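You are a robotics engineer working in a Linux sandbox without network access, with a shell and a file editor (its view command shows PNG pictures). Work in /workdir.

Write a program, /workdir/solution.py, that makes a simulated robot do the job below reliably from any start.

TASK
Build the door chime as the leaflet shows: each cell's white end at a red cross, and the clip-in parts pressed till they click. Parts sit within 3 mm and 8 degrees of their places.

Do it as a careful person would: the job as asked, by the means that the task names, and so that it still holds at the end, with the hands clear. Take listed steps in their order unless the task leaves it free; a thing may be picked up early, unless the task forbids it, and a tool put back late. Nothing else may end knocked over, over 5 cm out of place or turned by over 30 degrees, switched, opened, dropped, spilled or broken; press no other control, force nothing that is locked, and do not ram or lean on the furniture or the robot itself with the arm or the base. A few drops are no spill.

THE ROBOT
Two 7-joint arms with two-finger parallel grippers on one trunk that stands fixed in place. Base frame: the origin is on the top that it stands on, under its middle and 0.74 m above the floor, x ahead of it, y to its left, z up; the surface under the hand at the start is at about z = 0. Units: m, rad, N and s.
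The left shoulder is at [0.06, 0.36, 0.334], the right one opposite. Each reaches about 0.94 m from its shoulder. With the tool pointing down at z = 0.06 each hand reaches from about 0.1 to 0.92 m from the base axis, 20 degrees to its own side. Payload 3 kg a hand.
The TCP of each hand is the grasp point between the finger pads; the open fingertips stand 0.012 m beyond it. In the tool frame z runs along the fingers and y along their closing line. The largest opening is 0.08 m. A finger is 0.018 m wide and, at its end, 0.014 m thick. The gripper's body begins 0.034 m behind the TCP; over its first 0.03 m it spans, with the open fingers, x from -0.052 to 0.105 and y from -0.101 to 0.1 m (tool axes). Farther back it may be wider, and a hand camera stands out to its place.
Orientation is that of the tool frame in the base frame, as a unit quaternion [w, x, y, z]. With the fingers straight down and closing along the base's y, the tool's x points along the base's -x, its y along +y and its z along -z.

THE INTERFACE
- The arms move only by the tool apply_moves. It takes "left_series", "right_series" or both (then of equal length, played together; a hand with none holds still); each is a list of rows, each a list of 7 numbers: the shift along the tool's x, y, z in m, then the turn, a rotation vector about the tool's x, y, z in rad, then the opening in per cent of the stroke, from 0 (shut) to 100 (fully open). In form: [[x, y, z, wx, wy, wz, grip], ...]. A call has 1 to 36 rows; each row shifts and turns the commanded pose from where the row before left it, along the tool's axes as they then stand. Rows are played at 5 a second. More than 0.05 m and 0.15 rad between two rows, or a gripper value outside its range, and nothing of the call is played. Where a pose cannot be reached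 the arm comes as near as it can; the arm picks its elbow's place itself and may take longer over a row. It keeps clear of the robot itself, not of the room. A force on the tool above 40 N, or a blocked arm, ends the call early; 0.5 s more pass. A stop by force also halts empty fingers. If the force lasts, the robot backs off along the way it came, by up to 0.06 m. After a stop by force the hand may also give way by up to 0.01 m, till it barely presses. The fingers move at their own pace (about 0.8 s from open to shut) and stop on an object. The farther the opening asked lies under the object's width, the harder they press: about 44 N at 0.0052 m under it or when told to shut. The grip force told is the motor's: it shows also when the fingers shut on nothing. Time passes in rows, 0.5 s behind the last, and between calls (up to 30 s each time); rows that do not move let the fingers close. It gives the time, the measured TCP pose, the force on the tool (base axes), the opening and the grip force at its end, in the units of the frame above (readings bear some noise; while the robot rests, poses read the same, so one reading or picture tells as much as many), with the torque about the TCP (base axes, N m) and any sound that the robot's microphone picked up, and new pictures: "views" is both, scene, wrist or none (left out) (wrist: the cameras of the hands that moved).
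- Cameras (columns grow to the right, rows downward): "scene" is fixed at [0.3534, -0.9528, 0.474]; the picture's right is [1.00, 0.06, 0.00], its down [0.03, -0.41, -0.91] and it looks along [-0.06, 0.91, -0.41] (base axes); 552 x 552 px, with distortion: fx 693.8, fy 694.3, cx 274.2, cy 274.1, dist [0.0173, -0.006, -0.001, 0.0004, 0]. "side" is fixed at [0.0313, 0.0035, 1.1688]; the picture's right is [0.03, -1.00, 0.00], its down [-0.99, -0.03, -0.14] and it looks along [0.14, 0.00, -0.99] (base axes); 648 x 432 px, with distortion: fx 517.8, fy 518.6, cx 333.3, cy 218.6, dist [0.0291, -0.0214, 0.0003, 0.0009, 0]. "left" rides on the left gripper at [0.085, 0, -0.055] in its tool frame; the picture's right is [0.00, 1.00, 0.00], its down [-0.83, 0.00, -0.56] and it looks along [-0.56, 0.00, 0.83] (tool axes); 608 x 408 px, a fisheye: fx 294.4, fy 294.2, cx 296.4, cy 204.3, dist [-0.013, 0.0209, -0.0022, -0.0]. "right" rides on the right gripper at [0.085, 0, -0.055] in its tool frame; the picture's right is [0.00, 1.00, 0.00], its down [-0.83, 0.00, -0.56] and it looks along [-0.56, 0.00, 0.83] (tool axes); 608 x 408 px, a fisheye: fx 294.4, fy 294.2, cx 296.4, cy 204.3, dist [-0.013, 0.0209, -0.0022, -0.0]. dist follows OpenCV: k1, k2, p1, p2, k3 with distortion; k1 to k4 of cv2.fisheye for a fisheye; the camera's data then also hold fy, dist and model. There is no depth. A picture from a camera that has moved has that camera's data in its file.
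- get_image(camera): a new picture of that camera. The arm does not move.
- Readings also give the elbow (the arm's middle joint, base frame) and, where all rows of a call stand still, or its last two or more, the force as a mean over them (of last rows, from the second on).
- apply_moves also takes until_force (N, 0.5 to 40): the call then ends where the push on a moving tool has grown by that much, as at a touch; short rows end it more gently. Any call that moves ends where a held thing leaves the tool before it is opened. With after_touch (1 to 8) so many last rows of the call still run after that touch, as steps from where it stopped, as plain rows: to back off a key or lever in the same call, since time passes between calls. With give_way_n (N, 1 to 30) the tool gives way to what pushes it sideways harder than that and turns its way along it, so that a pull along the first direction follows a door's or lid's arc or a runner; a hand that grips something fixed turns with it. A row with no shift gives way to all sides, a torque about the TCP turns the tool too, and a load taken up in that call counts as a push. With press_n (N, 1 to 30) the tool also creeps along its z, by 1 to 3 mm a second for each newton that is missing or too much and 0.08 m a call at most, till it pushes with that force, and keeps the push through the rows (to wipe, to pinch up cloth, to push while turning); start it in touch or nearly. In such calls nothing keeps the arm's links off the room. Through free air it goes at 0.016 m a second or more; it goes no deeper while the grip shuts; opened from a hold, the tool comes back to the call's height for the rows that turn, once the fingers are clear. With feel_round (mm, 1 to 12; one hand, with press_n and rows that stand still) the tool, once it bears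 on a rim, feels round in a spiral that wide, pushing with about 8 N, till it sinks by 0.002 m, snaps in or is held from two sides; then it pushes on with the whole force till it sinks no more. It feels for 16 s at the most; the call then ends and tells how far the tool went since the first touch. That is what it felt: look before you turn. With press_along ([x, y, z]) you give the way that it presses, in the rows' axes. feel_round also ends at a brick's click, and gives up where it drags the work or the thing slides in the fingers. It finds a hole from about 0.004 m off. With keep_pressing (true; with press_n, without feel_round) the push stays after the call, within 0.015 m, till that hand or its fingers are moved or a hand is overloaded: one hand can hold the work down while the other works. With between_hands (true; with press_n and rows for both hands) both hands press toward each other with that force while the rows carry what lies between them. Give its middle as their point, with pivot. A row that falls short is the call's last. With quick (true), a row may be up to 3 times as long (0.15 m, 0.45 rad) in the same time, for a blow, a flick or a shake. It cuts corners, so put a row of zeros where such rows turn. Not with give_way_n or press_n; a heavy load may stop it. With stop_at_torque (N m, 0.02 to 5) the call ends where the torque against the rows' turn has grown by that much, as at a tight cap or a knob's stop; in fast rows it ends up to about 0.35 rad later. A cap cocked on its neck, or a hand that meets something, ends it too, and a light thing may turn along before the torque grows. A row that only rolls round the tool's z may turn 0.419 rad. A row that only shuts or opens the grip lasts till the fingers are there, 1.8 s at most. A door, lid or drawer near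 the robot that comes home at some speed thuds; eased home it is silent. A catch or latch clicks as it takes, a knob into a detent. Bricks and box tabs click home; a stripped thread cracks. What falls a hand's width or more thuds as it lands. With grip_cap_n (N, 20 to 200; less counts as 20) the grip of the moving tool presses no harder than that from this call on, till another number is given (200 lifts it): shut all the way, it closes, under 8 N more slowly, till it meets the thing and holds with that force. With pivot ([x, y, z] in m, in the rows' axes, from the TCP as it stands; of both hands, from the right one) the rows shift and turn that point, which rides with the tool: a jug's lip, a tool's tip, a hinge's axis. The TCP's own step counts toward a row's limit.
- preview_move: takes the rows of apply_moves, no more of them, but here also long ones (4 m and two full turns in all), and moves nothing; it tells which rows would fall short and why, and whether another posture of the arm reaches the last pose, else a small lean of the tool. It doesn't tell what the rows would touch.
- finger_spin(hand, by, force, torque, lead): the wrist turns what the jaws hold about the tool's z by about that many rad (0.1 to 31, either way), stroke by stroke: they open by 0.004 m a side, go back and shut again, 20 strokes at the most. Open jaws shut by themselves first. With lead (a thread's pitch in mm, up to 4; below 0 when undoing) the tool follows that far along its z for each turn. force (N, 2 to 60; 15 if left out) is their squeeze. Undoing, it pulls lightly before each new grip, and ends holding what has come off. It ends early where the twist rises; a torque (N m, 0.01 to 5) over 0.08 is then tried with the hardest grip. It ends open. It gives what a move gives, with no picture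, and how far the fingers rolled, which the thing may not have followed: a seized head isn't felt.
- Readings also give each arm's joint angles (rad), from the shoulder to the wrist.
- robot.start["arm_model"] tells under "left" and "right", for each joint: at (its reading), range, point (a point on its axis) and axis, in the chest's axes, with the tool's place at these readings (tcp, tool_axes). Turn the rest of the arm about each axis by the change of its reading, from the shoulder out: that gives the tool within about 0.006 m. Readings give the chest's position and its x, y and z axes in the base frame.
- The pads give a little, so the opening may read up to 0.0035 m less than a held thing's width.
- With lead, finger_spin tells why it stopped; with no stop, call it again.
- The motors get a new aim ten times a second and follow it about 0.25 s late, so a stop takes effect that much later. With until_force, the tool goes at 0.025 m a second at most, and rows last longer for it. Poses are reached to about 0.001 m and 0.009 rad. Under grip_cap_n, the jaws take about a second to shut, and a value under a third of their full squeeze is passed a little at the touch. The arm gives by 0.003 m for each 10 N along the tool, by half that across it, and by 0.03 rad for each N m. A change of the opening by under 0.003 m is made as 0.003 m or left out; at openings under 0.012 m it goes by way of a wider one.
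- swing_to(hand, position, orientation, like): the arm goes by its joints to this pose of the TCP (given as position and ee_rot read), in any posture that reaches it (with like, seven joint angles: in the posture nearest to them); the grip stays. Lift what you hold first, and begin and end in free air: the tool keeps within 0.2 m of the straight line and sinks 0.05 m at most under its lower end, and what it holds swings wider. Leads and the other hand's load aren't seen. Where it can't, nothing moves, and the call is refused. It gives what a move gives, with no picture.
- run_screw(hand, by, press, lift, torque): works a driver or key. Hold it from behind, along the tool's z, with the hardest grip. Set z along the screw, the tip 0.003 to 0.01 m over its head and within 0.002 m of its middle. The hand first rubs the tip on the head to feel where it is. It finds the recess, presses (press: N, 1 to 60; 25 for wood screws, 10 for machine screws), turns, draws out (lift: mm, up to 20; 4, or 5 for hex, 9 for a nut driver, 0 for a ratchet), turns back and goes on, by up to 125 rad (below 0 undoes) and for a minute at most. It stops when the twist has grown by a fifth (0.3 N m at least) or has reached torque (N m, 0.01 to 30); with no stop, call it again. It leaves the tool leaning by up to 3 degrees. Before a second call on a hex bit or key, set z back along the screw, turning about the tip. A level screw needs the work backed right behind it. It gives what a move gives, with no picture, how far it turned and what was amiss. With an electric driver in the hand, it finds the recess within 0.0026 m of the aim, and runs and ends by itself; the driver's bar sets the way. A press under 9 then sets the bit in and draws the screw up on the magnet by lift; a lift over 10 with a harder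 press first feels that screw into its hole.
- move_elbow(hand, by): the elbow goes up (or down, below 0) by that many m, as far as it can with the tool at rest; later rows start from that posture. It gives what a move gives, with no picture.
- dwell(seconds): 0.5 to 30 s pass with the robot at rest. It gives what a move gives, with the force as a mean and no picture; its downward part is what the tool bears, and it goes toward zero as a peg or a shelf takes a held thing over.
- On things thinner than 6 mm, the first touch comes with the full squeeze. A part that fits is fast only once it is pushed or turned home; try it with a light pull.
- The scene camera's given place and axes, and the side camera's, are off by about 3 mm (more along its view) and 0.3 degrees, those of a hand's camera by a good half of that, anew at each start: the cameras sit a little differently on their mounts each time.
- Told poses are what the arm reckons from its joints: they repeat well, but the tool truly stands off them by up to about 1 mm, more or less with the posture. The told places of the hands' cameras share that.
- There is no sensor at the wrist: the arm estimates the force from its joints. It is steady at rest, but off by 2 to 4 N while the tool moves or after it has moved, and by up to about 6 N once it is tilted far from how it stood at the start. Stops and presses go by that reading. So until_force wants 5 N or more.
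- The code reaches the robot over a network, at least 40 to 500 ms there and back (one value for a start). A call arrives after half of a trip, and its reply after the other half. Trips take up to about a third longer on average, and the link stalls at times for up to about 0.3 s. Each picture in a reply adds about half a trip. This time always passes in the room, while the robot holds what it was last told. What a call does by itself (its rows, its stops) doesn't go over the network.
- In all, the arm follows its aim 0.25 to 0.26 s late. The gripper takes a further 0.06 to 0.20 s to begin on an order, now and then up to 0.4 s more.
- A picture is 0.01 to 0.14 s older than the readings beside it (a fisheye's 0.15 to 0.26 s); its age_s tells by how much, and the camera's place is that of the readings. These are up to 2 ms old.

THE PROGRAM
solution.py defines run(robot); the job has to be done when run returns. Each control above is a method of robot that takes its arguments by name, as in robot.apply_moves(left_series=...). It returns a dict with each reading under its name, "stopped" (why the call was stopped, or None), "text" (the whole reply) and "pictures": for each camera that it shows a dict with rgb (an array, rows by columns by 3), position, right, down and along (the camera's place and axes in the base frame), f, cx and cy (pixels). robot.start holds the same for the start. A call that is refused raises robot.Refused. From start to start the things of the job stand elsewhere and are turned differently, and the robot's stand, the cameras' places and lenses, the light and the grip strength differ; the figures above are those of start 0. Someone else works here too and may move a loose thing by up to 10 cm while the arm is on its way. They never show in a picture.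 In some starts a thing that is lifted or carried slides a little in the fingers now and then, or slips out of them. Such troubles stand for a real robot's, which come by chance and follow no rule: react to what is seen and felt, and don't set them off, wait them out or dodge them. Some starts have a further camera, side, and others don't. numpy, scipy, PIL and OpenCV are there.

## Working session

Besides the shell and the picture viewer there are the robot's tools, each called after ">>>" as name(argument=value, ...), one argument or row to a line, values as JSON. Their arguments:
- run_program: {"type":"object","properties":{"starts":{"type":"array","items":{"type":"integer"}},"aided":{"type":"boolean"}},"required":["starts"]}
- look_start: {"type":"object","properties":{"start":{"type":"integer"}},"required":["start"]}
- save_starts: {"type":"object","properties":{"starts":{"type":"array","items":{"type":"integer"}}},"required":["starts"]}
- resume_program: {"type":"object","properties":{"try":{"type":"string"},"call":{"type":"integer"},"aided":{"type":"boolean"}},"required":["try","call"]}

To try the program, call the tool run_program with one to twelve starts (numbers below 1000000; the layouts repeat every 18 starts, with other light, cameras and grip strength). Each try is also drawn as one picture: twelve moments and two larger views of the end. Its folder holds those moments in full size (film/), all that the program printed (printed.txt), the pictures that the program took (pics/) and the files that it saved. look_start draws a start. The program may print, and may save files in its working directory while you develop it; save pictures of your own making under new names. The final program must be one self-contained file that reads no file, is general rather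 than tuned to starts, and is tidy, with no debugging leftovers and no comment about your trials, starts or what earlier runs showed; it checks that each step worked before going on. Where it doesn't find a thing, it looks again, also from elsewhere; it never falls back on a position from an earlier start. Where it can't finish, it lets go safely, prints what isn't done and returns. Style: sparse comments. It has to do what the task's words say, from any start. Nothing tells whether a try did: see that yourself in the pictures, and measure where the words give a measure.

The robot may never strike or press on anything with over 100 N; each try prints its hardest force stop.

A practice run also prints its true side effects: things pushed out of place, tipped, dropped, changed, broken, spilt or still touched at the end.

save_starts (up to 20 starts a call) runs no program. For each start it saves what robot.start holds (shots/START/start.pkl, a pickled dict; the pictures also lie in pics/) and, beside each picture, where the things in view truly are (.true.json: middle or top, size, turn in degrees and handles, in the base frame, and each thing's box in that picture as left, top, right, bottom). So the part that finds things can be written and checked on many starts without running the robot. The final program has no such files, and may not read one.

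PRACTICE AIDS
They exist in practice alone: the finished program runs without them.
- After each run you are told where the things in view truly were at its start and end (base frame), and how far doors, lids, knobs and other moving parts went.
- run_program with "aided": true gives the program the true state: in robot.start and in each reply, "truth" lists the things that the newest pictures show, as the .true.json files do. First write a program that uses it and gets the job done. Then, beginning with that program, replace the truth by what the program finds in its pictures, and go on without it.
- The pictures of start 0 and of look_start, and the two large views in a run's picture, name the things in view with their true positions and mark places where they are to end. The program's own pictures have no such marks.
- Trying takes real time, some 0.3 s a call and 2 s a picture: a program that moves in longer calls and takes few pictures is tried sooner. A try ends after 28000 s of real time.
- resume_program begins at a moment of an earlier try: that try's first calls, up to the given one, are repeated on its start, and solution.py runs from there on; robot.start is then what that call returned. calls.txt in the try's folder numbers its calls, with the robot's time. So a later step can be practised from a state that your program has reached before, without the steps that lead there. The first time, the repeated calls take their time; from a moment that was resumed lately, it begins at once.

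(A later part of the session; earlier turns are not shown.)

```bash
cd /workdir; cat src/j_work.py
```

```text
# ---------------------------------------------------------------- looking about

CLOSE = ((0.16, 0), (0.2, 25), (0.2, -20), (0.28, 0), (0.3, 30), (0.42, 20))
WIDE = ((0.3, 25), (0.3, 0), (0.42, 20), (0.45, 0))
OVERVIEW = ((0.57, 0.47, 0.46, 10), (0.28, 0.47, 0.41, 34), (0.28, 0.15, 0.41, 34), (0.57, 0.15, 0.46, 10))
NEARLY_STILL = (3 * MM, 3 * MM, 0.7 * MM, 0.002, 0.002, 0.02)


def aimed(point, distance, lean, yaw):
    """The tool's pose at which its camera looks at a point from that distance."""
    axes = yawed(yaw, rot(lean * DEG * EY) @ DOWN)
    return frame(point - axes @ (CAMERA[:3, 3] + distance * CAMERA[:3, 2]), axes)


def heading(tool):
    return np.arctan2(-tool[0, 1], tool[1, 1])


def levelled(kind, pose, like):
    """The pose, lying as flat and as high as the other one."""
    up = up_axis(like)
    axes = Rotation.align_vectors([like[:3, :3] @ up], [pose[:3, :3] @ up])[0].as_matrix() @ pose[:3, :3]
    return frame(np.r_[apply(pose, kind.centre)[:2], apply(like, kind.centre)[2]] - axes @ kind.centre, axes)


class Scout(Bench):
    """Takes the cameras about and keeps the bench up to date."""

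    def park(self, arm):
        if not arm.parked():
            arm.swing_clear(self.room(arm), [arm.parking])

    def go(self, arm, goal, rise=0.0):
        self.park(self.other(arm))
        return arm.travel(self.room(arm), goal, rise)

    def look(self, point, stances=CLOSE, unlike=(), arms=None):
        """A view of a point from one of the stances (distance, lean), from another side than the given views."""
        hand = hand_boxes(0.08)
        for (distance, lean), arm in itertools.product(stances, arms or self.arms_for(point)):
            room, away = self.room(arm, parked=True), point - arm.chain.base[:3, 3]
            handy = np.arctan2(away[1], away[0]) if arm.parked() else heading(arm.pose)
            for turn in np.radians([0, 30, -30, 60, -60, 90, -90, 135, -135, 180]):
                tool = aimed(point, distance, lean, handy + turn)
                if (all(gap(tool, view.tool)[1] > 1.0 for view in unlike) and room.tool_gaps(tool[None], hand)[0] > 0.02
                        and entries(room, tool, 0.0, hand)):
                    arm.opening = 0.08
                    return self.go(arm, tool)
        raise Trouble("no camera can be brought there")

    def overview(self, arm, shift):
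        """Views of this arm's half of the table from high up."""
        views, side = [], np.sign(arm.chain.base[1, 3])
        for x, y, distance, lean in OVERVIEW:
            with contextlib.suppress(Trouble):
                views.append(self.go(arm, aimed(np.array([x, side * y, 0]) + shift, distance, lean, 0)))
        return views

    def survey(self):
        for arm in self.arms:
            arm.draw_back()
        taken = {arm: [] for arm in self.arms[::-1]}
        for shift in ((0, 0, 0), (-0.04, 0.12, 0), (-0.04, -0.12, 0)):
            for arm in taken:
                taken[arm] += self.overview(arm, shift)
            views = sum(taken.values(), [])
            self.plate, self.leaflet = (find_plate(views), find_leaflet(views)) if views else (None, None)
            if self.plate is not None and self.leaflet is not None:
                break
        else:
            raise Trouble("the back plate or the leaflet is not to be seen")
        for arm in self.arms:
            self.tune(arm)
            for view in taken[arm]:
                view.mount = arm.mount
        leaflet = find_leaflet(views)
        self.leaflet = self.leaflet if leaflet is None else leaflet
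        self.chart_table(views)

    def tune(self, arm):
        """Finds how the camera really sits on this hand."""
        views = []
        for _ in range(3):
            with contextlib.suppress(Trouble):
                views.append(self.look(self.plate[:3, 3], ((0.2, 0), (0.24, 15), (0.28, 0), (0.3, 30)), views, [arm]))
        if len(views) > 1:
            arm.mount, self.plate = calibrate(views, self.plate, self.scene()[1:])

    def follow_plate(self, view, without=None):
        """The plate lies loose on its mat, so it is measured anew."""
        for reaches, sigma in (((5, 3, 2), NEARLY_STILL), ((24, 12, 6, 3, 2), ON_TABLE)):
            pose, quality = fit([view], PLATE, self.plate, self.scene(without)[1:], sigma, reaches)
            note('plate', step_between(self.plate, pose), quality)
            if quality > 0.45:
                self.plate = frame(pose[:3, 3], yawed(np.arctan2(pose[1, 0], pose[0, 0])))
                return
        raise Trouble("the back plate is not where it was")

    def search(self, kind, near):
        """Looks for a part: round where it was last seen, then at unknown small things, then all over the table."""
        ring = [near + 0.13 * np.array([np.cos(angle), np.sin(angle), 0]) for angle in YAWS[::4]]
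        looks = [(near, WIDE), (near, CLOSE)] + [(place, WIDE) for place in ring]
        looks += [(boxes.centres[0] * [1, 1, 0], CLOSE) for boxes in self.clutter if boxes.halves.max() < 0.06 and self.clearances(boxes.centres)[0] > 0]
        looks += [(self.plate[:3, 3] + (x, y, 0), WIDE) for y in (0, 0.28, 0.52, -0.28, -0.52) for x in (-0.13, 0.08, 0.3)]
        views = []
        for place, stances in looks:
            with contextlib.suppress(Trouble):
                views.append(self.look(place, stances, views[-1:] if stances is CLOSE else ()))
                self.notice(views[-1:])
                self.notice_bars(views[-1:])
            if kind not in self.missing():
                return
        raise Trouble(f"no {kind.name} is to be seen")

    def locate(self, view, part):
        """Measures a part that lies about where it was seen last; tells whether it is there."""
        kind = part.kind
        if kind in BARS:
            chart = Chart(part.pose @ frame(2 * kind.centre), 0.125, 0.25 * MM)
            pose, quality = find_bar([view], kind, chart, np.arange(-3, 3.1, 0.25), self.scene(part), np.abs(chart.offsets[..., 1]) < 0.016)
            found = quality > 0.3
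        else:
            pose, quality = fit([view], kind.shape, part.pose, self.scene(part), part.sigma, (8, 4, 2))
            found = quality > 0.5
        note('locate', step_between(part.pose, pose), quality)
        if found:
            part.pose = pose if part.sigma is ASKEW else levelled(kind, pose, part.pose)
        return found

    def inspect(self, part):
        """Makes sure how a part lies, or forgets it."""
        views, place = [], part.centre
        while len(views) < 3 and not part.checked and part in self.loose:
            views.append(self.look(place, CLOSE[1:] if part.kind in BARS else CLOSE, views))
            if part.kind in BARS:
                part.checked = self.locate(views[-1], part)
                continue
            self.notice(views[-1:])
            sighting = self.recognise(views, part.kind.paint, place, part) if part in self.loose else None
            note('inspect', part.kind.name, sighting and (sighting.kind.name, up_axis(sighting.pose), sighting.quality, sighting.match, sighting.lead, sighting.sigma is ASKEW))
            if sighting:
                part.kind, part.pose, part.sigma = sighting.kind, sighting.pose, sighting.sigma
                part.checked = len(views) == 3 or (sighting.lead > 0.04 and len(views) > (sighting.sigma is ASKEW))
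        if part.checked:
            self.clutter = [boxes for boxes in self.clutter if boxes.distances(part.centre[None]).min() > 0]
        else:
            self.loose = [other for other in self.loose if other is not part]
            self.last_seen[part.kind] = place
            raise Trouble(f"the {part.kind.name} is not where it was")


# ---------------------------------------------------------------- the work

IN_FINGERS = (2 * MM, 0.5 * MM, 3 * MM, 0.004, 0.1, 0.004)
IN_SEAT = (0.05 * MM, 0.05 * MM, 5 * MM, 0.1, 0.1, 0.03)
PUSHES = (15, 24, 33)


class Builder(Scout):
    """Picks, puts and presses."""

    def pick(self, arm, part, grip):
        arm.opening, planned = grip.opening, part.pose
        self.last_aim = (arm, planned @ grip.pose)
        view = self.go(arm, planned @ grip.pose, RISE)
        part.checked = False
        if not self.locate(view, part) or np.dot(gap(planned, part.pose), (1, 0.04)) > 8 * MM:
            raise Trouble(f"the {part.kind.name} is not where it was")
        goal = part.pose @ grip.pose
        arm.lower(goal)
        miss = (inverse(arm.pose) @ goal)[:3, 3]
        note('at part', miss)
        if np.linalg.norm(miss) > 2.5 * MM:
            raise Trouble(f"the fingers met something on their way to the {part.kind.name}")
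        self.loose.remove(part)
        arm.held, part.in_hand = part, frame(miss * [1, 0, 1]) @ inverse(grip.shut)
        view = arm.rise(RISE, 0.0, look=part.kind in BARS)
        note('width', arm.width - grip.width)
        if not -4 * MM < arm.width - grip.width < 1.5 * MM:
            raise Trouble(f"the fingers did not get the {part.kind.name}")
        if view:
            self.check_bar(arm, view)

    def check_bar(self, arm, view):
        """The opening can't tell so thin a thing from nothing, so its edge has to show."""
        part = arm.held
        chart = Chart(view.tool @ part.in_hand @ frame(2 * part.kind.centre), 0.125, 0.25 * MM)
        pose, score = find_bar([view], part.kind, chart, [0], [], np.abs(chart.offsets[..., 1]) < 0.008)
        note('bar in hand', step_between(part.in_hand, inverse(view.tool) @ pose), score)
        if score < 0.1:
            raise Trouble(f"the fingers did not get the {part.kind.name}")

    def check_hold(self, arm, view):
        """Measures how the part sits in the fingers, where it may have slid."""
        part, fits = arm.held, []
        if part.kind in BARS:
            return
        for slide, reaches in ((0, (6, 3, 2)), (0, (18, 9, 4, 2)), (5 * MM, (18, 9, 4, 2)), (10 * MM, (18, 9, 4, 2))):
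            start = shifted(view.tool @ part.in_hand, -slide * EZ)
            fits.append(fit([view], part.kind.shape, start, self.scene(part), IN_FINGERS, reaches, view.tool[:3, :3]))
            note('hold', step_between(part.in_hand, inverse(view.tool) @ fits[-1][0]), fits[-1][1])
            if fits[-1][1] > 0.7:
                break
        pose, quality = max(fits, key=lambda option: option[1] + 0.08 * (option is fits[0]))
        if quality < 0.35:
            raise Trouble(f"the {part.kind.name} does not sit in the fingers as it should")
        part.in_hand = inverse(view.tool) @ pose

    def let_go(self, arm, opening, look=False):
        part, arm.held = arm.held, None
        part.pose = arm.pose @ part.in_hand
        self.loose.append(part)
        return arm.rise(RISE, opening, look)

    def carry(self, arm, pose):
        """Brings the held part over a pose, and gives the view there."""
        goal = pose @ inverse(arm.held.in_hand)
        self.last_aim = (arm, goal)
        view = self.go(arm, goal, RISE)
        self.check_hold(arm, view)
        return view

    def goal_for(self, arm, pose, clearance=0.0):
        """The tool's pose that gives the held part that pose, if the hand has room there."""
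        goal = pose @ inverse(arm.held.in_hand)
        if self.room(arm).tool_gaps(shifted(goal, clearance * EZ)[None], arm.boxes()[0])[0] < -1.5 * MM:
            raise Trouble(f"the {arm.held.kind.name} has slid too far in the fingers")
        return goal

    def put(self, arm, pose, opening):
        part = arm.held
        self.carry(arm, pose)
        goal = self.goal_for(arm, pose)
        arm.lower(goal)
        note('put', step_between(goal, arm.pose))
        if arm.pose[2, 3] - goal[2, 3] > 3.5 * MM:
            raise Trouble(f"the {part.kind.name} met something on its way down")
        self.let_go(arm, opening)
        part.pose, part.sigma, part.checked = levelled(part.kind, part.pose, pose), ON_TABLE, True

    def push(self, arm, home, forces):
        """Pushes down ever harder till it clicks, unless the tool stays too high for that; home: its pose once all is in."""
        for force in forces:
            clicked = arm.lower(shifted(home, -force / 2500 * EZ), force, force / 2500 + 9 * MM)
            note('push', force, step_between(home, arm.pose), clicked)
            if clicked or arm.pose[2, 3] - home[2, 3] > 5 * MM:
                return clicked
        return False

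    def insert(self, arm, move):
        """Takes the held part down into its seat; tells whether it clicked."""
        part = arm.held
        view = self.carry(arm, shifted(move.pose, part.kind.let_go * EZ))
        for offset in ((0, 0, 0), (0, 0, 0), (1, 1, 0), (-1, -1, 0), (1, -1, 0), (-1, 1, 0)):
            self.follow_plate(view)
            pose = self.plate @ frame(np.array(offset) * MM) @ move.seat
            home = self.goal_for(arm, pose, part.kind.let_go)
            if part.kind.let_go:
                arm.lower(shifted(home, part.kind.let_go * EZ), 7, 6 * MM)
                note('bar down', step_between(home, arm.pose))
                clicked = False
            else:
                clicked = self.push(arm, home, PUSHES[:1] if move.seat[2, 2] < 0.999 else PUSHES)
            if clicked or arm.pose[2, 3] - home[2, 3] < max(5 * MM, part.kind.let_go + 1.5 * MM):
                return clicked
            view = arm.rise(0.02, look=True)
            self.check_hold(arm, view)
        raise Trouble(f"the {part.kind.name} does not go into its place")

    def press(self, kind, seat):
        """Presses a part home with shut fingers; tells whether it clicked and how high it then stands."""
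        tools = [seat @ frame((kind.top + FINGERTIP) * EZ, yawed(yaw, DOWN)) for yaw in YAWS[::3]]
        options = [(arm, tool) for arm in self.arms_for(self.plate[:3, 3]) for tool in sorted(tools, key=lambda tool: gap(arm.pose, self.plate @ tool)[1])]
        for arm, tool in options:
            room, touch = self.room(arm, parked=True), shifted(self.plate @ tool, 3 * MM * EZ)
            if room.tool_gaps(touch[None], hand_boxes(0.0))[0] > 0.5 * MM and entries(room, touch, 0.03, hand_boxes(0.0)):
                arm.opening = 0.0
                self.go(arm, touch, 0.03)
                clicked = self.push(arm, self.plate @ tool, PUSHES)
                height = arm.pose[2, 3] - (self.plate @ tool)[2, 3]
                return clicked, height, arm.rise(RISE + 0.02, look=True)
        raise Trouble(f"no hand gets to the top of the {kind.name}")

    def sits(self, view, kind, seat):
        """Whether the view shows the part in its seat."""
        if kind in BARS:
            return True
        pose = self.plate @ seat
        others = [thing for thing in self.scene() if not (thing[0] is kind.shape and np.allclose(thing[1], pose))]
        found, quality = fit([view], kind.shape, pose, others, IN_SEAT, (8, 4, 2), pose[:3, :3])
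        note('sits', step_between(pose, found), quality)
        shift, turn = gap(pose, found)
        return quality > 0.4 and shift < 2.5 * MM and turn < 6 * DEG

    def seat(self, arm, move, place):
        part = arm.held
        clicked = self.insert(arm, move)
        view = self.let_go(arm, move.grip.width + 4 * MM, look=True)
        seat = min((place @ twin for twin in part.kind.twins), key=lambda seat: gap(seat, move.seat)[1])
        self.loose.remove(part)
        self.seated.append((part.kind, seat))
        try:
            self.follow_plate(view)
            if not (clicked and self.sits(view, part.kind, seat)):
                clicked, height, view = self.press(part.kind, seat)
                self.follow_plate(view)
                if not self.sits(view, part.kind, seat) or (not clicked and height > 2.5 * MM):
                    raise Trouble(f"the {part.kind.name} is not home")
        except Trouble:
            self.seated.pop()
            self.loose.append(part)
            part.sigma = ASKEW
            raise

    def set_down(self, arm):
        """Puts what the hand holds on the table; if that can't be done well, as gently as it can."""
        part, opening = arm.held, min(arm.width + 0.012, 0.08)
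        now = arm.pose @ part.in_hand
        places = Planner(self, part).puts(arm, arm.pose, inverse(part.in_hand), opening, up_axis(now))
        for pose in itertools.chain([part.pose] * (part.sigma is ON_TABLE), itertools.islice(places, 0, 30, 12)):
            with contextlib.suppress(Trouble):
                return self.put(arm, pose, opening)
            if not self.still_holds(arm):
                return None
            arm.rise(arm.headroom(self.room(arm), RISE))
        spot = self.spots(self.room(arm), now[:3, 3])[0]
        with contextlib.suppress(Trouble):
            low = arm.boxes()[1].carried(arm.pose[None]).lowest().min()
            self.go(arm, shifted(arm.pose, (spot - now[:3, 3]) * [1, 1, 0] + (3 * MM - low) * EZ), RISE)
        arm.lower(shifted(arm.pose, -arm.boxes()[1].carried(arm.pose[None]).lowest().min() * EZ))
        return self.let_go(arm, opening)

    def still_holds(self, arm):
        if arm.held and arm.width < (0.1 if arm.held.kind in BARS else 5) * MM:
            self.last_seen[arm.held.kind], arm.held = arm.pose[:3, 3] * [1, 1, 0], None
        return arm.held is not None

    def free_hands(self):
        """After a trouble: gets each hand off whatever it touches, and empties it."""
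        for arm in self.arms:
            if not arm.parked() or arm.held:
                arm.play([arm.pose])
                self.still_holds(arm)
                if arm.pose[2, 3] < 0.09:
                    arm.rise(RISE)
                if self.still_holds(arm):
                    part = arm.held
                    self.set_down(arm)
                    part.checked = False

    def make_room(self, part):
        """Takes a part that lies close by out of the way."""
        for other in sorted(self.loose, key=lambda other: other.distance(part.centre)):
            if other is not part and other.kind not in BARS and other.distance(part.centre) < 0.1:
                self.inspect(other)
                planner = Planner(self, other)
                planner.spots = [spot for spot in planner.spots if np.linalg.norm(spot - part.centre) > 0.16]
                move = planner.aside()
                if move:
                    self.pick(move.arm, other, move.grip)
                    return self.put(move.arm, move.pose, move.grip.opening)
        raise Trouble(f"no way to take the {part.kind.name} where it lies")

    def advance(self, kind, place, shunned):
        """Makes one move toward a step of the leaflet; tells whether the step is done."""
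        if not any(part.kind is kind for part in self.loose) or (kind in self.missing() and kind in self.last_seen):
            self.search(kind, self.last_seen.pop(kind, self.plate[:3, 3]))
        part = min((part for part in self.loose if part.kind is kind),
                   key=lambda part: (part.setbacks // 3, not part.checked, min(arm.strain(part.centre) + 0.3 * arm.parked() for arm in self.arms)))
        part.setbacks += 1
        self.inspect(part)
        if part.kind is not kind:
            return False
        for avoided in [shunned, ()][not shunned:]:
            with contextlib.suppress(Trouble):
                move = Planner(self, part, avoided).toward(place)
                break
        else:
            self.make_room(part)
            return False
        note('move', kind.name, move.arm.side, part.centre, up_axis(part.pose), '->', move.pose[:3, 3], up_axis(move.pose), move.seat is not None)
        self.pick(move.arm, part, move.grip)
        if move.seat is None:
            self.put(move.arm, move.pose, move.grip.opening)
        else:
            self.seat(move.arm, move, place)
        part.setbacks -= 1
        return move.seat is not None

    def install(self, kind, place):
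        shunned, troubles = [], 0
        for _ in range(24):
            self.last_aim = None
            try:
                if self.advance(kind, place, shunned):
                    return
            except Trouble as trouble:
                print(f"{trouble}; trying again")
                troubles += 1
                if troubles > 8:
                    raise
                shunned += [self.last_aim] if self.last_aim else []
                with contextlib.suppress(Trouble):
                    self.free_hands()
                    if self.last_aim and kind not in self.missing():
                        self.notice([self.look(self.last_aim[1][:3, 3] * [1, 1, 0], WIDE)], anything=True)
        raise Trouble(f"the {kind.name} does not get to its place")

    def withdraw(self):
        with contextlib.suppress(Trouble):
            self.free_hands()
        for arm in self.arms:
            with contextlib.suppress(Trouble):
                self.park(arm)


def run(robot):
    builder = Builder(robot)
    try:
        builder.survey()
        for kind, place in STEPS:
            builder.install(kind, place)
        print("The door chime is built.")
    except Trouble as trouble:
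        left = ", ".join(kind.name for kind, _ in STEPS[len(builder.seated):])
        print(f"Stopped, as {trouble}. Not fitted: {left}.")
    builder.withdraw()
```

```bash
cd /workdir; cat fake.py dev.py truth.py lg.sh fk.sh mksub.py exp/sub.py
```

```text
"""Offline stand-in for the robot: python fake.py START [faults] ; logs in /tmp/fk/START*/log.txt"""
import os,sys,pickle,time,glob
os.environ['OMP_NUM_THREADS']='1'
import numpy as np, cv2
cv2.setNumThreads(1)
from truth import things
W='/workdir'
def load():
    code=''.join(open(f).read() for f in sorted(glob.glob(W+'/src/*.py')))+open(W+'/exp/log.py').read()
    open('S.py','w').write(code); sys.path.insert(0,os.getcwd()); sys.dont_write_bytecode=True
    import S; return S
def world(S,s):
    T=things(s)
    KN={'bar mount':S.MOUNT,'striker coil':S.COIL,'terminal block':S.TERMINAL,'chime cell':S.CELL,'cell strap':S.STRAP,'short resonator':S.SHORT_RESONATOR,'long resonator':S.LONG_RESONATOR,'long tone bar':S.LONG_BAR,'short tone bar':S.SHORT_BAR}
    OFF={S.MOUNT:180,S.COIL:0,S.TERMINAL:0,S.SHORT_RESONATOR:270,S.LONG_RESONATOR:270}
    bar=[t for t in T if t['name']=='long tone bar'][0]['centre']
    pl=[t for t in T if 'back plate' in t['name']] or [dict(centre=[bar[0]-.105,bar[1]-.285,0],yaw=-90)]
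    plate=S.frame(np.r_[pl[0]['centre'][:2],S.PLATE_TOP],S.yawed(pl[0]['yaw']*S.DEG))
    t=[t for t in T if 'leaflet' in t['name']][0]; R=S.yawed(t['yaw']*S.DEG); leaflet=S.frame(np.r_[t['centre'][:2],0]-R@[0,.0965,0],R)
    parts=[]
    for t in T:
        if t['name'] in KN:
            k=KN[t['name']]; c=np.array(t['centre']); floor=S.TRAY_FLOOR if k is S.CELL else S.RACK_FLOOR if k in S.BARS else 0
            yaw=(t['yaw']+(90 if k is S.CELL else 0))*S.DEG
            if k in OFF:
                q=k.resting(k.rests[0],0,c); yaw=(t['yaw']+OFF[k])*S.DEG-np.arctan2(q[1,2],q[0,2])
            p=S.Part(k,k.resting(k.rests[0],yaw,c,floor)); p.state='loose'; parts.append(p)
    return plate,leaflet,parts
class Fake:
    class Refused(Exception): pass
    def __init__(r,S,s,faults,seed):
        r.S=S; r.rng=np.random.default_rng(seed); r.faults=faults
        r.start=pickle.load(open(f'{W}/shots/{s}/start.pkl','rb')); r.st={k:v for k,v in r.start.items() if k not in('pictures','truth')}
        r.c={k:S.Chain(k,r.start['arm_model'][k]) for k in ('left','right')}
        r.q={k:r.c[k].angles(r.start[k+'_joint angles']) for k in r.c}
        r.w={k:.08 for k in r.c}; r.held={k:None for k in r.c}
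        r.mount={k:S.nudged(S.CAMERA,r.rng.normal(0,[.0015]*3+[.0025]*3)) for k in r.c}
        r.plate,r.leaflet,r.parts=world(S,s)
        missing=S.KIT-__import__('collections').Counter(p.kind for p in r.parts)
        r.fixed=[]
        for p in r.parts:
            base=p.pose@S.frame()
            if p.kind is S.CELL: r.fixed.append((S.Shape([S.block((-43,43),(-18,18),(-4,0),'wood')]+[S.block((-43,43),(14*k,18*k),(0,6),'wood') for k in(1,-1)]),base))
            if p.kind in S.BARS: r.fixed.append((S.Shape([S.block((x-8,x+8),(-25,25),(-6,0),'wood') for x in(50,-50)]+[S.block((x-8,x+8),(2*k,8*k),(0,7),'wood') for x in(50,-50) for k in(1,-1)]),base))
        r.fixed.append((S.Shape([S.block((-35,35),(-17,17),(0,60),'yellow')]),S.frame(r.plate[:3,3]*[1,1,0]+[.375,-.58,0])))
        r.fixed.append((S.Shape([S.Prism([(0,0),(193,0),(145,265)],0,S.about(210),'white')]),r.leaflet))
        for k in missing.elements():
            p=S.Part(k,k.resting(k.rests[0],r.rng.uniform(0,6),r.free_spot(r.plate[:3,3],.5))); p.state='loose'; r.parts.append(p)
        r.snap={k:r.rng.uniform(8,28) for k in S.KIT}
        P=r.start['pictures']['right']; r.cam={k:P[k] for k in('f','fy','cx','cy','dist')}
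        v=r.mkview('right'); v.tool=np.eye(4); v.mount=np.eye(4)
        r.local=v.rays(np.stack(np.meshgrid(np.arange(608.),np.arange(408.)),-1)).astype(np.float32)
        r.cpu=time.process_time(); r.said=set(); r.rows=0
    def free_spot(r,near,radius,without=None):
        S=r.S; boxes=S.TRUNK+S.leaflet_boxes(r.leaflet)+S.bulk_box(S.PLATE,r.plate)
        for sh,po in r.fixed+[(p.kind.shape,p.pose) for p in r.parts if p is not without]: boxes=boxes+S.bulk_box(sh,po)
        for _ in range(300):
            c=np.r_[near[:2]+r.rng.uniform(-radius,radius,2),.01]
            if np.linalg.norm(c[:2]-near[:2])<radius and c[0]>.09 and boxes.distances(c[None]).min()>(without.kind.shape.radius+.01 if without else .06): return c
    def log(r,*a): r.S.note('      FAKE',*a)
    def tool(r,k): return r.c[k].links(r.q[k])[7]
    def mkview(r,k):
        S=r.S; v=S.View.__new__(S.View); v.focal=np.array([r.cam['f'],r.cam['fy']]); v.centre=np.array([r.cam['cx'],r.cam['cy']]); v.dist=np.array(r.cam['dist'],float)
        v.tool=r.tool(k); v.mount=r.mount[k]; return v
    def picture(r,k):
        S=r.S; v=r.mkview(k); P=v.pose; o=P[:3,3]; rays=r.local@P[:3,:3].T.astype(np.float32)
        depth=o[2]/np.maximum(-rays[...,2],1e-6); hit=o+rays*depth[...,None]
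        im=S.SHADES[S.WOOD,0]*(1+.05*np.sin(hit[...,1:2]*200))
        off=(hit[...,0]>r.plate[0,3]+.47)|(np.abs(hit[...,1]-r.plate[1,3])>.71)|(hit[...,0]<-.2); im[off]=(150,150,140); depth=depth+.007
        hb=S.hand_boxes(r.w[k]); hand=S.Shape([S.block(*[(1e3*(c-h*.98),1e3*(c+h*.98)) for c,h in zip(C,H)],'black') for C,H in zip(hb.centres[4:],hb.halves[4:])]+[S.block((-25,25),(-100,100),(-60,-34),'white')])
        for sh,po in [(S.PLATE,r.plate),(hand,v.tool)]+r.fixed+[(p.kind.shape,p.pose) for p in r.parts]:
            oo=S.apply(S.inverse(po),o)
            for pr in sh.prisms:
                e=pr.edges; pts=S.apply(po,(e[:,:1]+(e[:,1:]-e[:,:1])*np.linspace(0,1,7)[:,None]).reshape(-1,3))
                if ((pts-o)@P[:3,2]).max()<0: continue
                px=v.project(pts); lo=np.maximum(px.min(0)-4,0).astype(int); hi=np.minimum(px.max(0)+5,(608,408)).astype(int)
                if (hi<=lo).any(): continue
                sl=np.s_[lo[1]:hi[1],lo[0]:hi[0]]
                N=pr.planes[:,:3]@po[:3,:3].T; slope=rays[sl]@N.T.astype(np.float32)+1e-9; reach=(pr.planes[:,3]-pr.planes[:,:3]@oo).astype(np.float32)/slope
                ent=np.where(slope<0,reach,-np.inf); enter=ent.max(-1); leave=np.where(slope>0,reach,np.inf).min(-1)
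                m=(enter<leave)&(enter>0)&(enter<depth[sl]); f=ent.argmax(-1)[m]
                col=S.shaded(np.full(len(N),S.PAINTS.index(pr.paint)),N[:,2])*(1+.12*N[:,:1]+.06*N[:,1:2])
                if po is r.leaflet: col[:]=(190,185,175)
                depth[sl][m]=enter[m]; im[sl][m]=col[f]
        im=cv2.GaussianBlur(im.astype(np.float32),(0,0),.7)+r.rng.normal(0,2,im.shape)
        T=v.tool@S.CAMERA
        return dict(r.cam,rgb=im.clip(0,255).astype(np.uint8),position=T[:3,3],right=T[:3,0],down=T[:3,1],along=T[:3,2])
    def begin(r):
        r.st['clock']+=min(time.process_time()-r.cpu,30); r.st['stopped']=None; r.st['heard']=None; r.st['pictures']={}
    def rep(r,k):
        T=r.tool(k); r.st[k+'_position']=T[:3,3]; r.st[k+'_ee_rot']=np.roll(r.S.Rotation.from_matrix(T[:3,:3]).as_quat(),1); r.st[k+'_joint angles']=r.c[k].readings(r.q[k]); r.st[k+'_width']=r.w[k]
        r.cpu=time.process_time(); return dict(r.st)
    def seat_near(r,p,pose,side=.0018):
        S=r.S
        for kind,seat in S.STEPS:
            if kind is p.kind:
                for tw in kind.twins:
                    goal=r.plate@seat@tw; d=pose[:3,3]-goal[:3,3]
                    turn=S.turn_between(kind,pose,goal) if kind is S.CELL else S.gap(pose,goal)[1]
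                    if np.abs(d@goal[:3,:2]).max()<side and -.02<d[2]<.014 and turn<.2: return goal,d[2]
        return None,None
    def obstacles(r,without=()):
        S=r.S; L=[('plate',S.PLATE,r.plate)]+[('fixed',*f) for f in r.fixed[:-1]]+[(p.kind.name,p.kind.shape,p.pose) for p in r.parts if p not in without]
        return [(n,S.Boxes.around(sh.bounds,po),sh,po) for n,sh,po in L]+[('leaflet',S.leaflet_boxes(r.leaflet),None,None)]
    def touching(r,k,T,obst):
        S=r.S; p=r.held[k]; boxes=S.hand_boxes(round(r.w[k],4)).carried(T[None])
        if p:
            goal,h=r.seat_near(p,T@p.in_hand)
            if goal is None: boxes=boxes+S.Boxes.around(p.kind.shape.bounds,T@p.in_hand,-.0004)
        if boxes.lowest().min()<-.0002: return 'table'
        for n,b,sh,po in obst:
            if sh is not None and np.linalg.norm(S.apply(po,sh.middle)-T[:3,3])>sh.radius+.17: continue
            if boxes.gaps(b).min()<-.0004: return n
    def grip(r,k,aim):
        S=r.S; T=r.tool(k); p=r.held[k]
        if p:
            if aim>r.w[k]+.002: r.release(k); r.w[k]=aim
            return
        if aim<r.w[k]-1e-4:
            for p in r.parts:
                L=S.inverse(T)@p.pose; c=S.apply(L,p.kind.centre); ax=max(S.AXES,key=lambda a:(L[:3,:3]@a)[1]); width=2*p.kind.body@np.abs(ax)
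                if np.linalg.norm(c)>.1 or aim>width or abs(c[1])>r.w[k]/2 or width>r.w[k]+.001: continue
                sq=S.Rotation.align_vectors([S.EY],[L[:3,:3]@ax])[0].as_matrix()@L[:3,:3]; L=S.frame(c*[1,0,1]-sq@p.kind.centre,sq)
                inside=np.all(np.abs(S.apply(S.inverse(L),S.PAD)-p.kind.centre)<p.kind.body,1).mean()
                if inside>.08:
                    r.held[k]=p; p.in_hand=L; p.state='held'; r.w[k]=width-r.rng.uniform(.0005,.002); r.log('grasp',p.kind.name,'pad %.2f'%inside); return
        r.w[k]=aim
    def release(r,k,dropped=False):
        S=r.S; p,r.held[k]=r.held[k],None; goal,h=r.seat_near(p,p.pose,.004 if p.kind in S.BARS else .0018)
        if p.state=='seated': p.pose=goal; return
        if goal is not None and not dropped:
            clip=p.kind not in S.BARS; p.pose=S.shifted(goal,.0025*clip*S.EZ); p.state='perched' if clip else 'seated'; r.log('released in seat',p.kind.name,p.state); return
        low=S.Boxes.around(p.kind.shape.bounds,p.pose).lowest().min(); up=S.up_axis(p.pose); c=p.centre
        along=S.EX if abs(up[0])<.5 else S.EY; a=p.pose[:3,:3]@along; yaw=np.arctan2(a[1],a[0])
        if low>.012:
            r.log('FALL',p.kind.name,low); up=p.kind.rests[r.rng.integers(len(p.kind.rests))]; yaw+=r.rng.normal(0,.7)
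            for rad in (.05,.1,.2,.3):
                spot=r.free_spot(c,rad,p)
                if spot is not None: c=spot; break
            r.st['heard']='thud'
        p.pose=p.kind.resting(up,yaw,c); p.state='loose'
    def mishaps(r,k,dt):
        S=r.S; p=r.held[k]; T=r.tool(k)
        if p and p.state=='held' and T[2,3]>.07:
            if 's' in r.faults and r.rng.random()<dt/25:
                step=np.r_[0,0,-r.rng.uniform(.001,.004),0,0,0]; step[:3]=T[:3,:3].T@step[:3]; step[1]=0; step[4]=r.rng.normal(0,.05); p.in_hand=S.nudged(p.in_hand,step); r.log('SLIDE',p.kind.name,step)
            if 'd' in r.faults and p.kind not in S.BARS and r.rng.random()<dt/70:
                r.release(k,True); r.w[k]=0.0; r.st['stopped']='the held thing left the tool'; return True
        if not p and 'm' in r.faults and r.rng.random()<dt/25:
            near=[p for p in r.parts if p.state=='loose' and p.kind not in S.BARS+(S.CELL,) and .03<np.linalg.norm(p.centre-T[:3,3])<.12]
            if near:
                p=near[0]; c=r.free_spot(p.centre,.1,p)
                if c is not None: r.log('MOVED',p.kind.name,c-p.centre); p.pose=S.nudged(p.pose,np.r_[(c-p.centre)[:2],0,0,0,r.rng.normal(0,.3)])
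    def apply_moves(r,views='none',until_force=None,quick=False,**kw):
        S=r.S; r.begin(); k='left' if 'left_series' in kw else 'right'; rows=np.array(kw.pop(k+'_series')); assert not kw,kw
        f=3 if quick else 1
        if not 0<len(rows)<=36 or np.linalg.norm(rows[:,:3],axis=1).max()>.05*f or np.linalg.norm(rows[:,3:6],axis=1).max()>.15*f: raise r.Refused('row too long')
        T=r.tool(k); r.st['clock']+=.8
        for row in rows:
            dt=max(.2,np.linalg.norm(row[:3])/.025 if until_force else 0)
            if abs(row[6]*.0008-r.w[k])>.003 and not(r.held[k] and row[6]==0):
                if not row[:6].any(): dt+=.6
                r.grip(k,row[6]*.0008)
            r.st['clock']+=dt
            goal=T@S.frame(row[:3],S.rot(row[3:6])); obst=r.obstacles([r.held[k]])
            for P in S.line(T,goal,.0005 if until_force else .01,.1):
                p=r.held[k]; down=P[2,3]<r.tool(k)[2,3]-1e-6
                if p and until_force and down:
                    seat,h=r.seat_near(p,P@p.in_hand)
                    if seat is not None and p.kind not in S.BARS and h<.0025 and p.state=='held':
                        if until_force>r.snap[p.kind]: p.state='seated'; r.st['heard']='snap'; r.log('snap',p.kind.name,S.step_between(seat,P@p.in_hand))
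                        else: r.st['stopped']='force'; break
                    if seat is not None and h<0: r.st['stopped']='force'; break
                hit=r.touching(k,P,obst) if until_force or P[2,3]<.25 else None
                if hit and until_force and down:
                    top=[p for p in r.parts if p.kind.name==hit and p.state=='perched' and np.linalg.norm((p.centre-P[:3,3])[:2])<.02]
                    if top and until_force>r.snap[top[0].kind]:
                        top[0].state='seated'; top[0].pose=S.shifted(top[0].pose,-.0025*S.EZ); r.st['heard']='snap'; obst=r.obstacles(); r.log('pressed',hit)
                    else: r.st['stopped']='force'; r.log('touch',hit); break
                elif hit and (hit,round(r.st['clock']/10)) not in r.said: r.said.add((hit,round(r.st['clock']/10))); r.log('COLLISION',hit,P[:3,3])
                q=r.c[k].follow(r.q[k][None],P)[0]
                if r.c[k].slack(q)<0: r.log('JOINT LIMIT'); q=np.clip(q,r.c[k].low,r.c[k].high)
                r.q[k]=q
                if p and p.state=='held': p.pose=r.tool(k)@p.in_hand
            T=goal
            if r.st['stopped'] or (row[:6].any() and r.mishaps(k,dt)): break
        if views!='none': r.st['pictures']={k:r.picture(k)}; r.st['clock']+=.2
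        return r.rep(k)
    def get_image(r,camera):
        r.begin(); r.st['clock']+=.4; r.st['pictures']={camera:r.picture(camera)}; return r.rep(camera)
    def swing_to(r,hand,like,**kw):
        r.begin(); k=hand; q=r.c[k].angles(like); dt=.9+1.35*np.abs(q-r.q[k]).max(); r.st['clock']+=dt+.3; obst=r.obstacles([r.held[k]])
        for a in np.linspace(r.q[k],q,12):
            r.q[k]=a; T=r.tool(k); hit=r.touching(k,T,obst)
            if hit: r.log('COLLISION in swing',hit,T[:3,3])
            if r.held[k]: r.held[k].pose=T@r.held[k].in_hand
        r.mishaps(k,dt); return r.rep(k)
if __name__=='__main__':
    s=int(sys.argv[1]); faults=sys.argv[2] if len(sys.argv)>2 else '-'; seed=int(sys.argv[3]) if len(sys.argv)>3 else 0
    d=f'/tmp/fk/{s}{faults}{seed}'; os.makedirs(d,exist_ok=True); T=things(s); things=lambda s:T
    os.chdir(d); S=load(); r=Fake(S,s,faults,seed*100+s); t=time.time()
    S.run(r)
    log=open('log.txt').read()
    print('RESULT',s,faults,seed,'seated',sum(p.state=='seated' for p in r.parts),'clock %.0f real %.0f'%(r.st['clock'],time.time()-t),{w:log.count(w) for w in('COLLISION','JOINT LIMIT','FALL','MOVED','SLIDE','[v') if w in log})
import glob,os,pickle,sys
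_g={}
def load_src(parts='abcdefghijkl'):
    code=''.join(open(f).read() for f in sorted(glob.glob('/workdir/src/*.py')) if os.path.basename(f)[0] in parts)
    open('/tmp/S.py','w').write(code)
    sys.path.insert(0,'/tmp'); sys.dont_write_bytecode=True
    import S; return S
S=load_src()
globals().update({k:v for k,v in vars(S).items() if not k.startswith('__')})
def pic(f):
    d=pickle.load(open(f,'rb')); return list(d['pictures'].values())[0]
def save(f,im): cv2.imwrite(f,np.ascontiguousarray(np.clip(im,0,255).astype(np.uint8)[...,::-1]))
def draw(view,items,k=3,centre=None,size=(200,150),gamma=0.8,raw=False):
    """items: (outline,pose)"""
    if centre is None: x0,y0,size=0,0,view.image.shape[1::-1]
    else: x0,y0=int(centre[0]-size[0]/2),int(centre[1]-size[1]/2)
    M=np.array([[k,0,-x0*k+(k-1)/2],[0,k,-y0*k+(k-1)/2]],float)
    im=cv2.warpAffine(view.image,M,(int(size[0]*k),int(size[1]*k)),flags=cv2.INTER_CUBIC)
    im=(255*(np.clip(im,0,255)/255)**gamma).astype(np.uint8)
    for o,pose in items:
        p=view.project(apply(pose,o.points))@M[:,:2].T+M[:,2]
        ok=np.ones(len(p),bool) if raw else (np.abs(o.misfit(pose))<1)&(o.strength>0.2)
        for q,g in zip(p,ok): cv2.circle(im,(int(q[0]*16),int(q[1]*16)),14,(0,255,255) if g else (255,0,255),-1,cv2.LINE_AA,4)
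    return im
def grid(ims,n):
    ims=list(ims)
    while len(ims)%n: ims.append(ims[0]*0)
    return np.vstack([np.hstack(ims[i:i+n]) for i in range(0,len(ims),n)])
np.set_printoptions(precision=2,suppress=True,linewidth=160)
def loadv(f):
    d=pickle.load(open(f,'rb')); v=View.__new__(View); v.image=d['image'].astype(np.float32)
    for k in ('focal','centre','dist','tool','mount'): setattr(v,k,d[k])
    v.hand=hand_shape(d['width']); v.d=d; return v
KINDS={k.name:k for k in KIT}
def scene_of(v,skip=None):
    d=v.d; L=[(PLATE,d['plate'])]+[(KINDS[n].shape,d['plate']@s) for n,s in d['seated']]+[(KINDS[n].shape,p) for i,(n,p) in enumerate(d['loose']) if i!=skip]
    return L
def overlay(v,shape,poses,others,k=4,size=(130,110)):
    c=v.project(apply(poses[0],shape.middle)); out=[draw(v,[],k,c,size,0.6)]
    for p in poses:
        o=Outline(v,shape,p,others,3.0); o.search(p,2); out.append(draw(v,[(o,p)],k,c,size,0.6))
    return out
def mm(s): return '[%s | %s]'%(' '.join('%5.1f'%x for x in s[:3]*1e3),' '.join('%5.1f'%x for x in s[3:]/DEG))
import json,glob
def things(s):
    out={}
    for f in glob.glob(f'shots/{s}/pics/*.true.json'):
        for t in json.load(open(f))['things']:
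            out[(t['name'],tuple(t['centre']))]=t
    return sorted(out.values(),key=lambda t:t['name'])
if __name__=='__main__':
    from collections import defaultdict
    D=defaultdict(list)
    for s in range(18):
        for t in things(s): D[t['name']].append((s,t))
    for n,l in D.items():
        print(n,set(tuple(t['size']) for s,t in l),set((t['tilt'],tuple(t['foot_top_z'])) for s,t in l), len(l))
        print('   ',' '.join(f"{s}:({t['centre'][0]:.2f},{t['centre'][1]:.2f},{t['yaw']:.0f})" for s,t in l))
#!/bin/bash
sed -e 's/stop: stopped in row \([0-9]*\) ([a-z]* hand): the force on the tool changed[^|]*|/touch r\1/' -e 's/ heard: None |//' -e 's/ real [0-9]* cpu [0-9]*//' "$1" | awk '/\[v[0-9]+\]/{v=$2" "substr($3,1,1); next} {print $0 (v?"   "v:""); v=""}' | cut -c1-${W:-175}
#!/bin/bash
# fk.sh OUT "args1" "args2" ... : runs the stand-in, two at a time
out=$1; shift; cd /workdir; printf '%s\n' "$@" | xargs -P ${J:-2} -I{} sh -c 'python -u fake.py {} 2>&1 | sed "s/^/[{}] /"' > $out
import sys,pickle,json,subprocess
picks=eval(sys.argv[1]); keys={round(float(pickle.load(open(f'shots/{s}/start.pkl','rb'))['left_position'][0]),4):v for s,v in picks.items()}
open('/tmp/sub.py','w').write(open('exp/sub.py').read().replace('{KEYS}',repr(keys)))
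subprocess.run(['./build.sh','exp/log.py','/tmp/sub.py']); print(keys)


def run(robot):
    here = os.getcwd(); key = round(robot.start['left_position'][0], 4)
    PICKS = {KEYS}
    chosen = PICKS[min(PICKS, key=lambda k: abs(k - key))]
    builder = Builder(robot)
    try:
        builder.survey()
        note('mounts', *[step_between(CAMERA, arm.mount) for arm in builder.arms], builder.plate[:3, 3], len(builder.clutter), [k.name for k in builder.missing()])
        for i in chosen:
            try:
                builder.install(*STEPS[i])
            except Trouble as trouble:
                print('gave up', i, trouble)
                builder.free_hands()
        note('end')
        for lean in (0, 1):
            builder.look(builder.plate[:3, 3], ((0.2, 0),) if lean else ((0.22, 25),))
    except Trouble as trouble:
        print('stopped', trouble)
    builder.withdraw()
```

```bash
cd /workdir; export OMP_NUM_THREADS=1; ls runs/015_start1 runs/015_start4 | head -60; cat exp/e6.py; cat > x.py <<'E'
from dev import *
import glob
for s in (1,4):
    for f in sorted(glob.glob(f'runs/015_start{s}/v*.pkl')):
        v=loadv(f); d=v.d
        st=step_between(d['tcp'],d['tool'])
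        loc=step_between(np.eye(4),inverse(d['tcp'])@d['tool'])
        print(s,f[-8:],d['side'],mm(st),mm(loc),d['tcp'][:3,3]*1e3, np.round(heading(d['tcp'])/DEG))
E
python x.py
```

```text
runs/015_start1:
calls.txt
film
film.png
log.txt
pics
printed.txt
solution.py
v000.pkl
v001.pkl
v002.pkl
v003.pkl
v004.pkl
v005.pkl
v006.pkl
v007.pkl
v008.pkl
v009.pkl

runs/015_start4:
calls.txt
film
film.png
log.txt
pics
printed.txt
solution.py
v000.pkl
v001.pkl
v002.pkl
v003.pkl
v004.pkl
v005.pkl
v006.pkl
v007.pkl
v008.pkl
v009.pkl


def run(robot):
    b = Builder(robot)
    b.clutter = []; T = {t['name']: t for t in robot.start['truth']}
    t = T['door chime leaflet']; R = yawed(t['yaw'] * DEG); b.leaflet = frame(np.r_[t['centre'][:2], 0] - R @ [0, .0965, 0], R)
    b.plate = frame(np.r_[np.array(T['long tone bar']['centre'][:2]) - (.105, .285), 0.007], yawed(-90 * DEG))
    for arm in b.arms: arm.draw_back()
    for arm in b.arms:
        views = []
        for stance in ((0.2, 0), (0.2, 0), (0.2, 0), (0.14, 0), (0.16, 30)):
            with contextlib.suppress(Trouble):
                views.append(b.look(b.plate[:3, 3], (stance,), views if len(views) < 3 else (), [arm]))
                print(arm.side, _show(step_between(np.eye(4), inverse(arm.pose) @ views[-1].tool)), _show(step_between(arm.pose, views[-1].tool)), arm.angles)
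1 v000.pkl left [ -1.1  -0.3  -0.9 |  -0.1   0.1  -0.0] [  1.1   0.3   0.9 |   0.1   0.1   0.0] [321.4 206.7 117.5] 30.0
1 v001.pkl left [ -0.8  -0.2  -1.0 |  -0.2   0.0   0.0] [  0.2   0.8   1.0 |  -0.0   0.2  -0.0] [345.2 192.2 117.1] 90.0
1 v002.pkl left [ -0.9  -0.3  -1.2 |  -0.1  -0.1  -0.1] [ -0.6   0.7   1.2 |  -0.1   0.1   0.1] [368.6 206.4 117.5] 150.0
1 v003.pkl left [ -0.6   0.2  -1.0 |  -0.1  -0.1  -0.1] [ -0.6   0.1   1.0 |  -0.1   0.1   0.1] [339.3 222.9  67.1] 150.0
1 v004.pkl left [ -0.9  -0.2  -0.5 |  -0.2  -0.1  -0.0] [ -0.5   0.8   0.3 |  -0.1   0.2   0.0] [328.5 248.8  76.6] 120.0
1 v005.pkl right [  0.5  -0.0   0.6 |  -0.1   0.1  -0.1] [ -0.2  -0.4  -0.6 |  -0.0   0.2   0.1] [331.1 195.  119.2] 64.0
1 v006.pkl right [  0.8   0.4   0.7 |  -0.1  -0.1  -0.1] [  0.1  -0.8  -0.7 |  -0.0   0.2   0.1] [360.6 196.8 117.5] 124.0
1 v007.pkl right [  0.7   0.5   0.6 |  -0.1  -0.1  -0.1] [  0.7  -0.5  -0.6 |  -0.1   0.1   0.1] [372.9 221.4 116.7] -176.0
1 v008.pkl right [  0.7   0.1   0.8 |  -0.1  -0.1  -0.1] [  0.7  -0.0  -0.8 |  -0.1   0.1   0.1] [338.6 220.   68.2] -176.0
1 v009.pkl right [  0.4   0.4   0.8 |   0.1  -0.0  -0.0] [  0.9   0.2  -0.4 |  -0.0   0.1   0.0] [330.3 189.1  75.7] -116.0
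4 v000.pkl left [ -1.6   0.7  -1.1 |  -0.0   0.0  -0.1] [  1.6   0.7   1.1 |   0.0   0.0   0.1] [317.   19.7 117.6] -0.0
4 v001.pkl left [ -1.0  -0.5  -1.3 |  -0.2  -0.0  -0.0] [  0.9   0.6   1.3 |   0.1   0.1   0.0] [331.   -3.2 117.1] 60.0
4 v002.pkl left [ -0.0  -0.2  -1.4 |  -0.1  -0.1  -0.1] [  0.1   0.1   1.4 |   0.0   0.1   0.1] [358.6  -3.8 117.2] 120.0
4 v003.pkl left [  0.1  -0.1  -1.2 |  -0.1  -0.2  -0.1] [  0.2  -0.0   1.2 |   0.1   0.2   0.1] [342.   24.6  67.7] 120.0
4 v004.pkl left [ -0.2  -0.2  -0.7 |  -0.1  -0.0  -0.1] [ -0.2   0.3   0.7 |  -0.1   0.1   0.1] [328.5  49.7  76.9] 120.0
4 v005.pkl right [  0.4  -0.3   0.7 |   0.0  -0.0  -0.0] [ -0.0  -0.5  -0.7 |   0.0  -0.0   0.0] [330.4  -3.3 115. ] 53.0
4 v006.pkl right [  0.4  -0.3   0.5 |  -0.1  -0.1  -0.1] [  0.4  -0.3  -0.5 |   0.0   0.1   0.1] [355.7  -5.7 117.9] 113.0
4 v007.pkl right [  0.6  -0.1   0.8 |  -0.0  -0.2  -0.1] [  0.6  -0.0  -0.8 |   0.0   0.2   0.1] [372.7  16.9 117.2] 173.0
4 v008.pkl right [  0.6  -0.1   0.7 |  -0.1  -0.1  -0.1] [  0.6   0.0  -0.7 |  -0.1   0.1   0.1] [339.   20.9  67.7] 173.0
4 v009.pkl right [  0.6  -0.1   0.8 |   0.1  -0.1  -0.1] [  0.9   0.0  -0.4 |   0.0   0.1   0.1] [311.2  24.2  76.4] 173.0
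```

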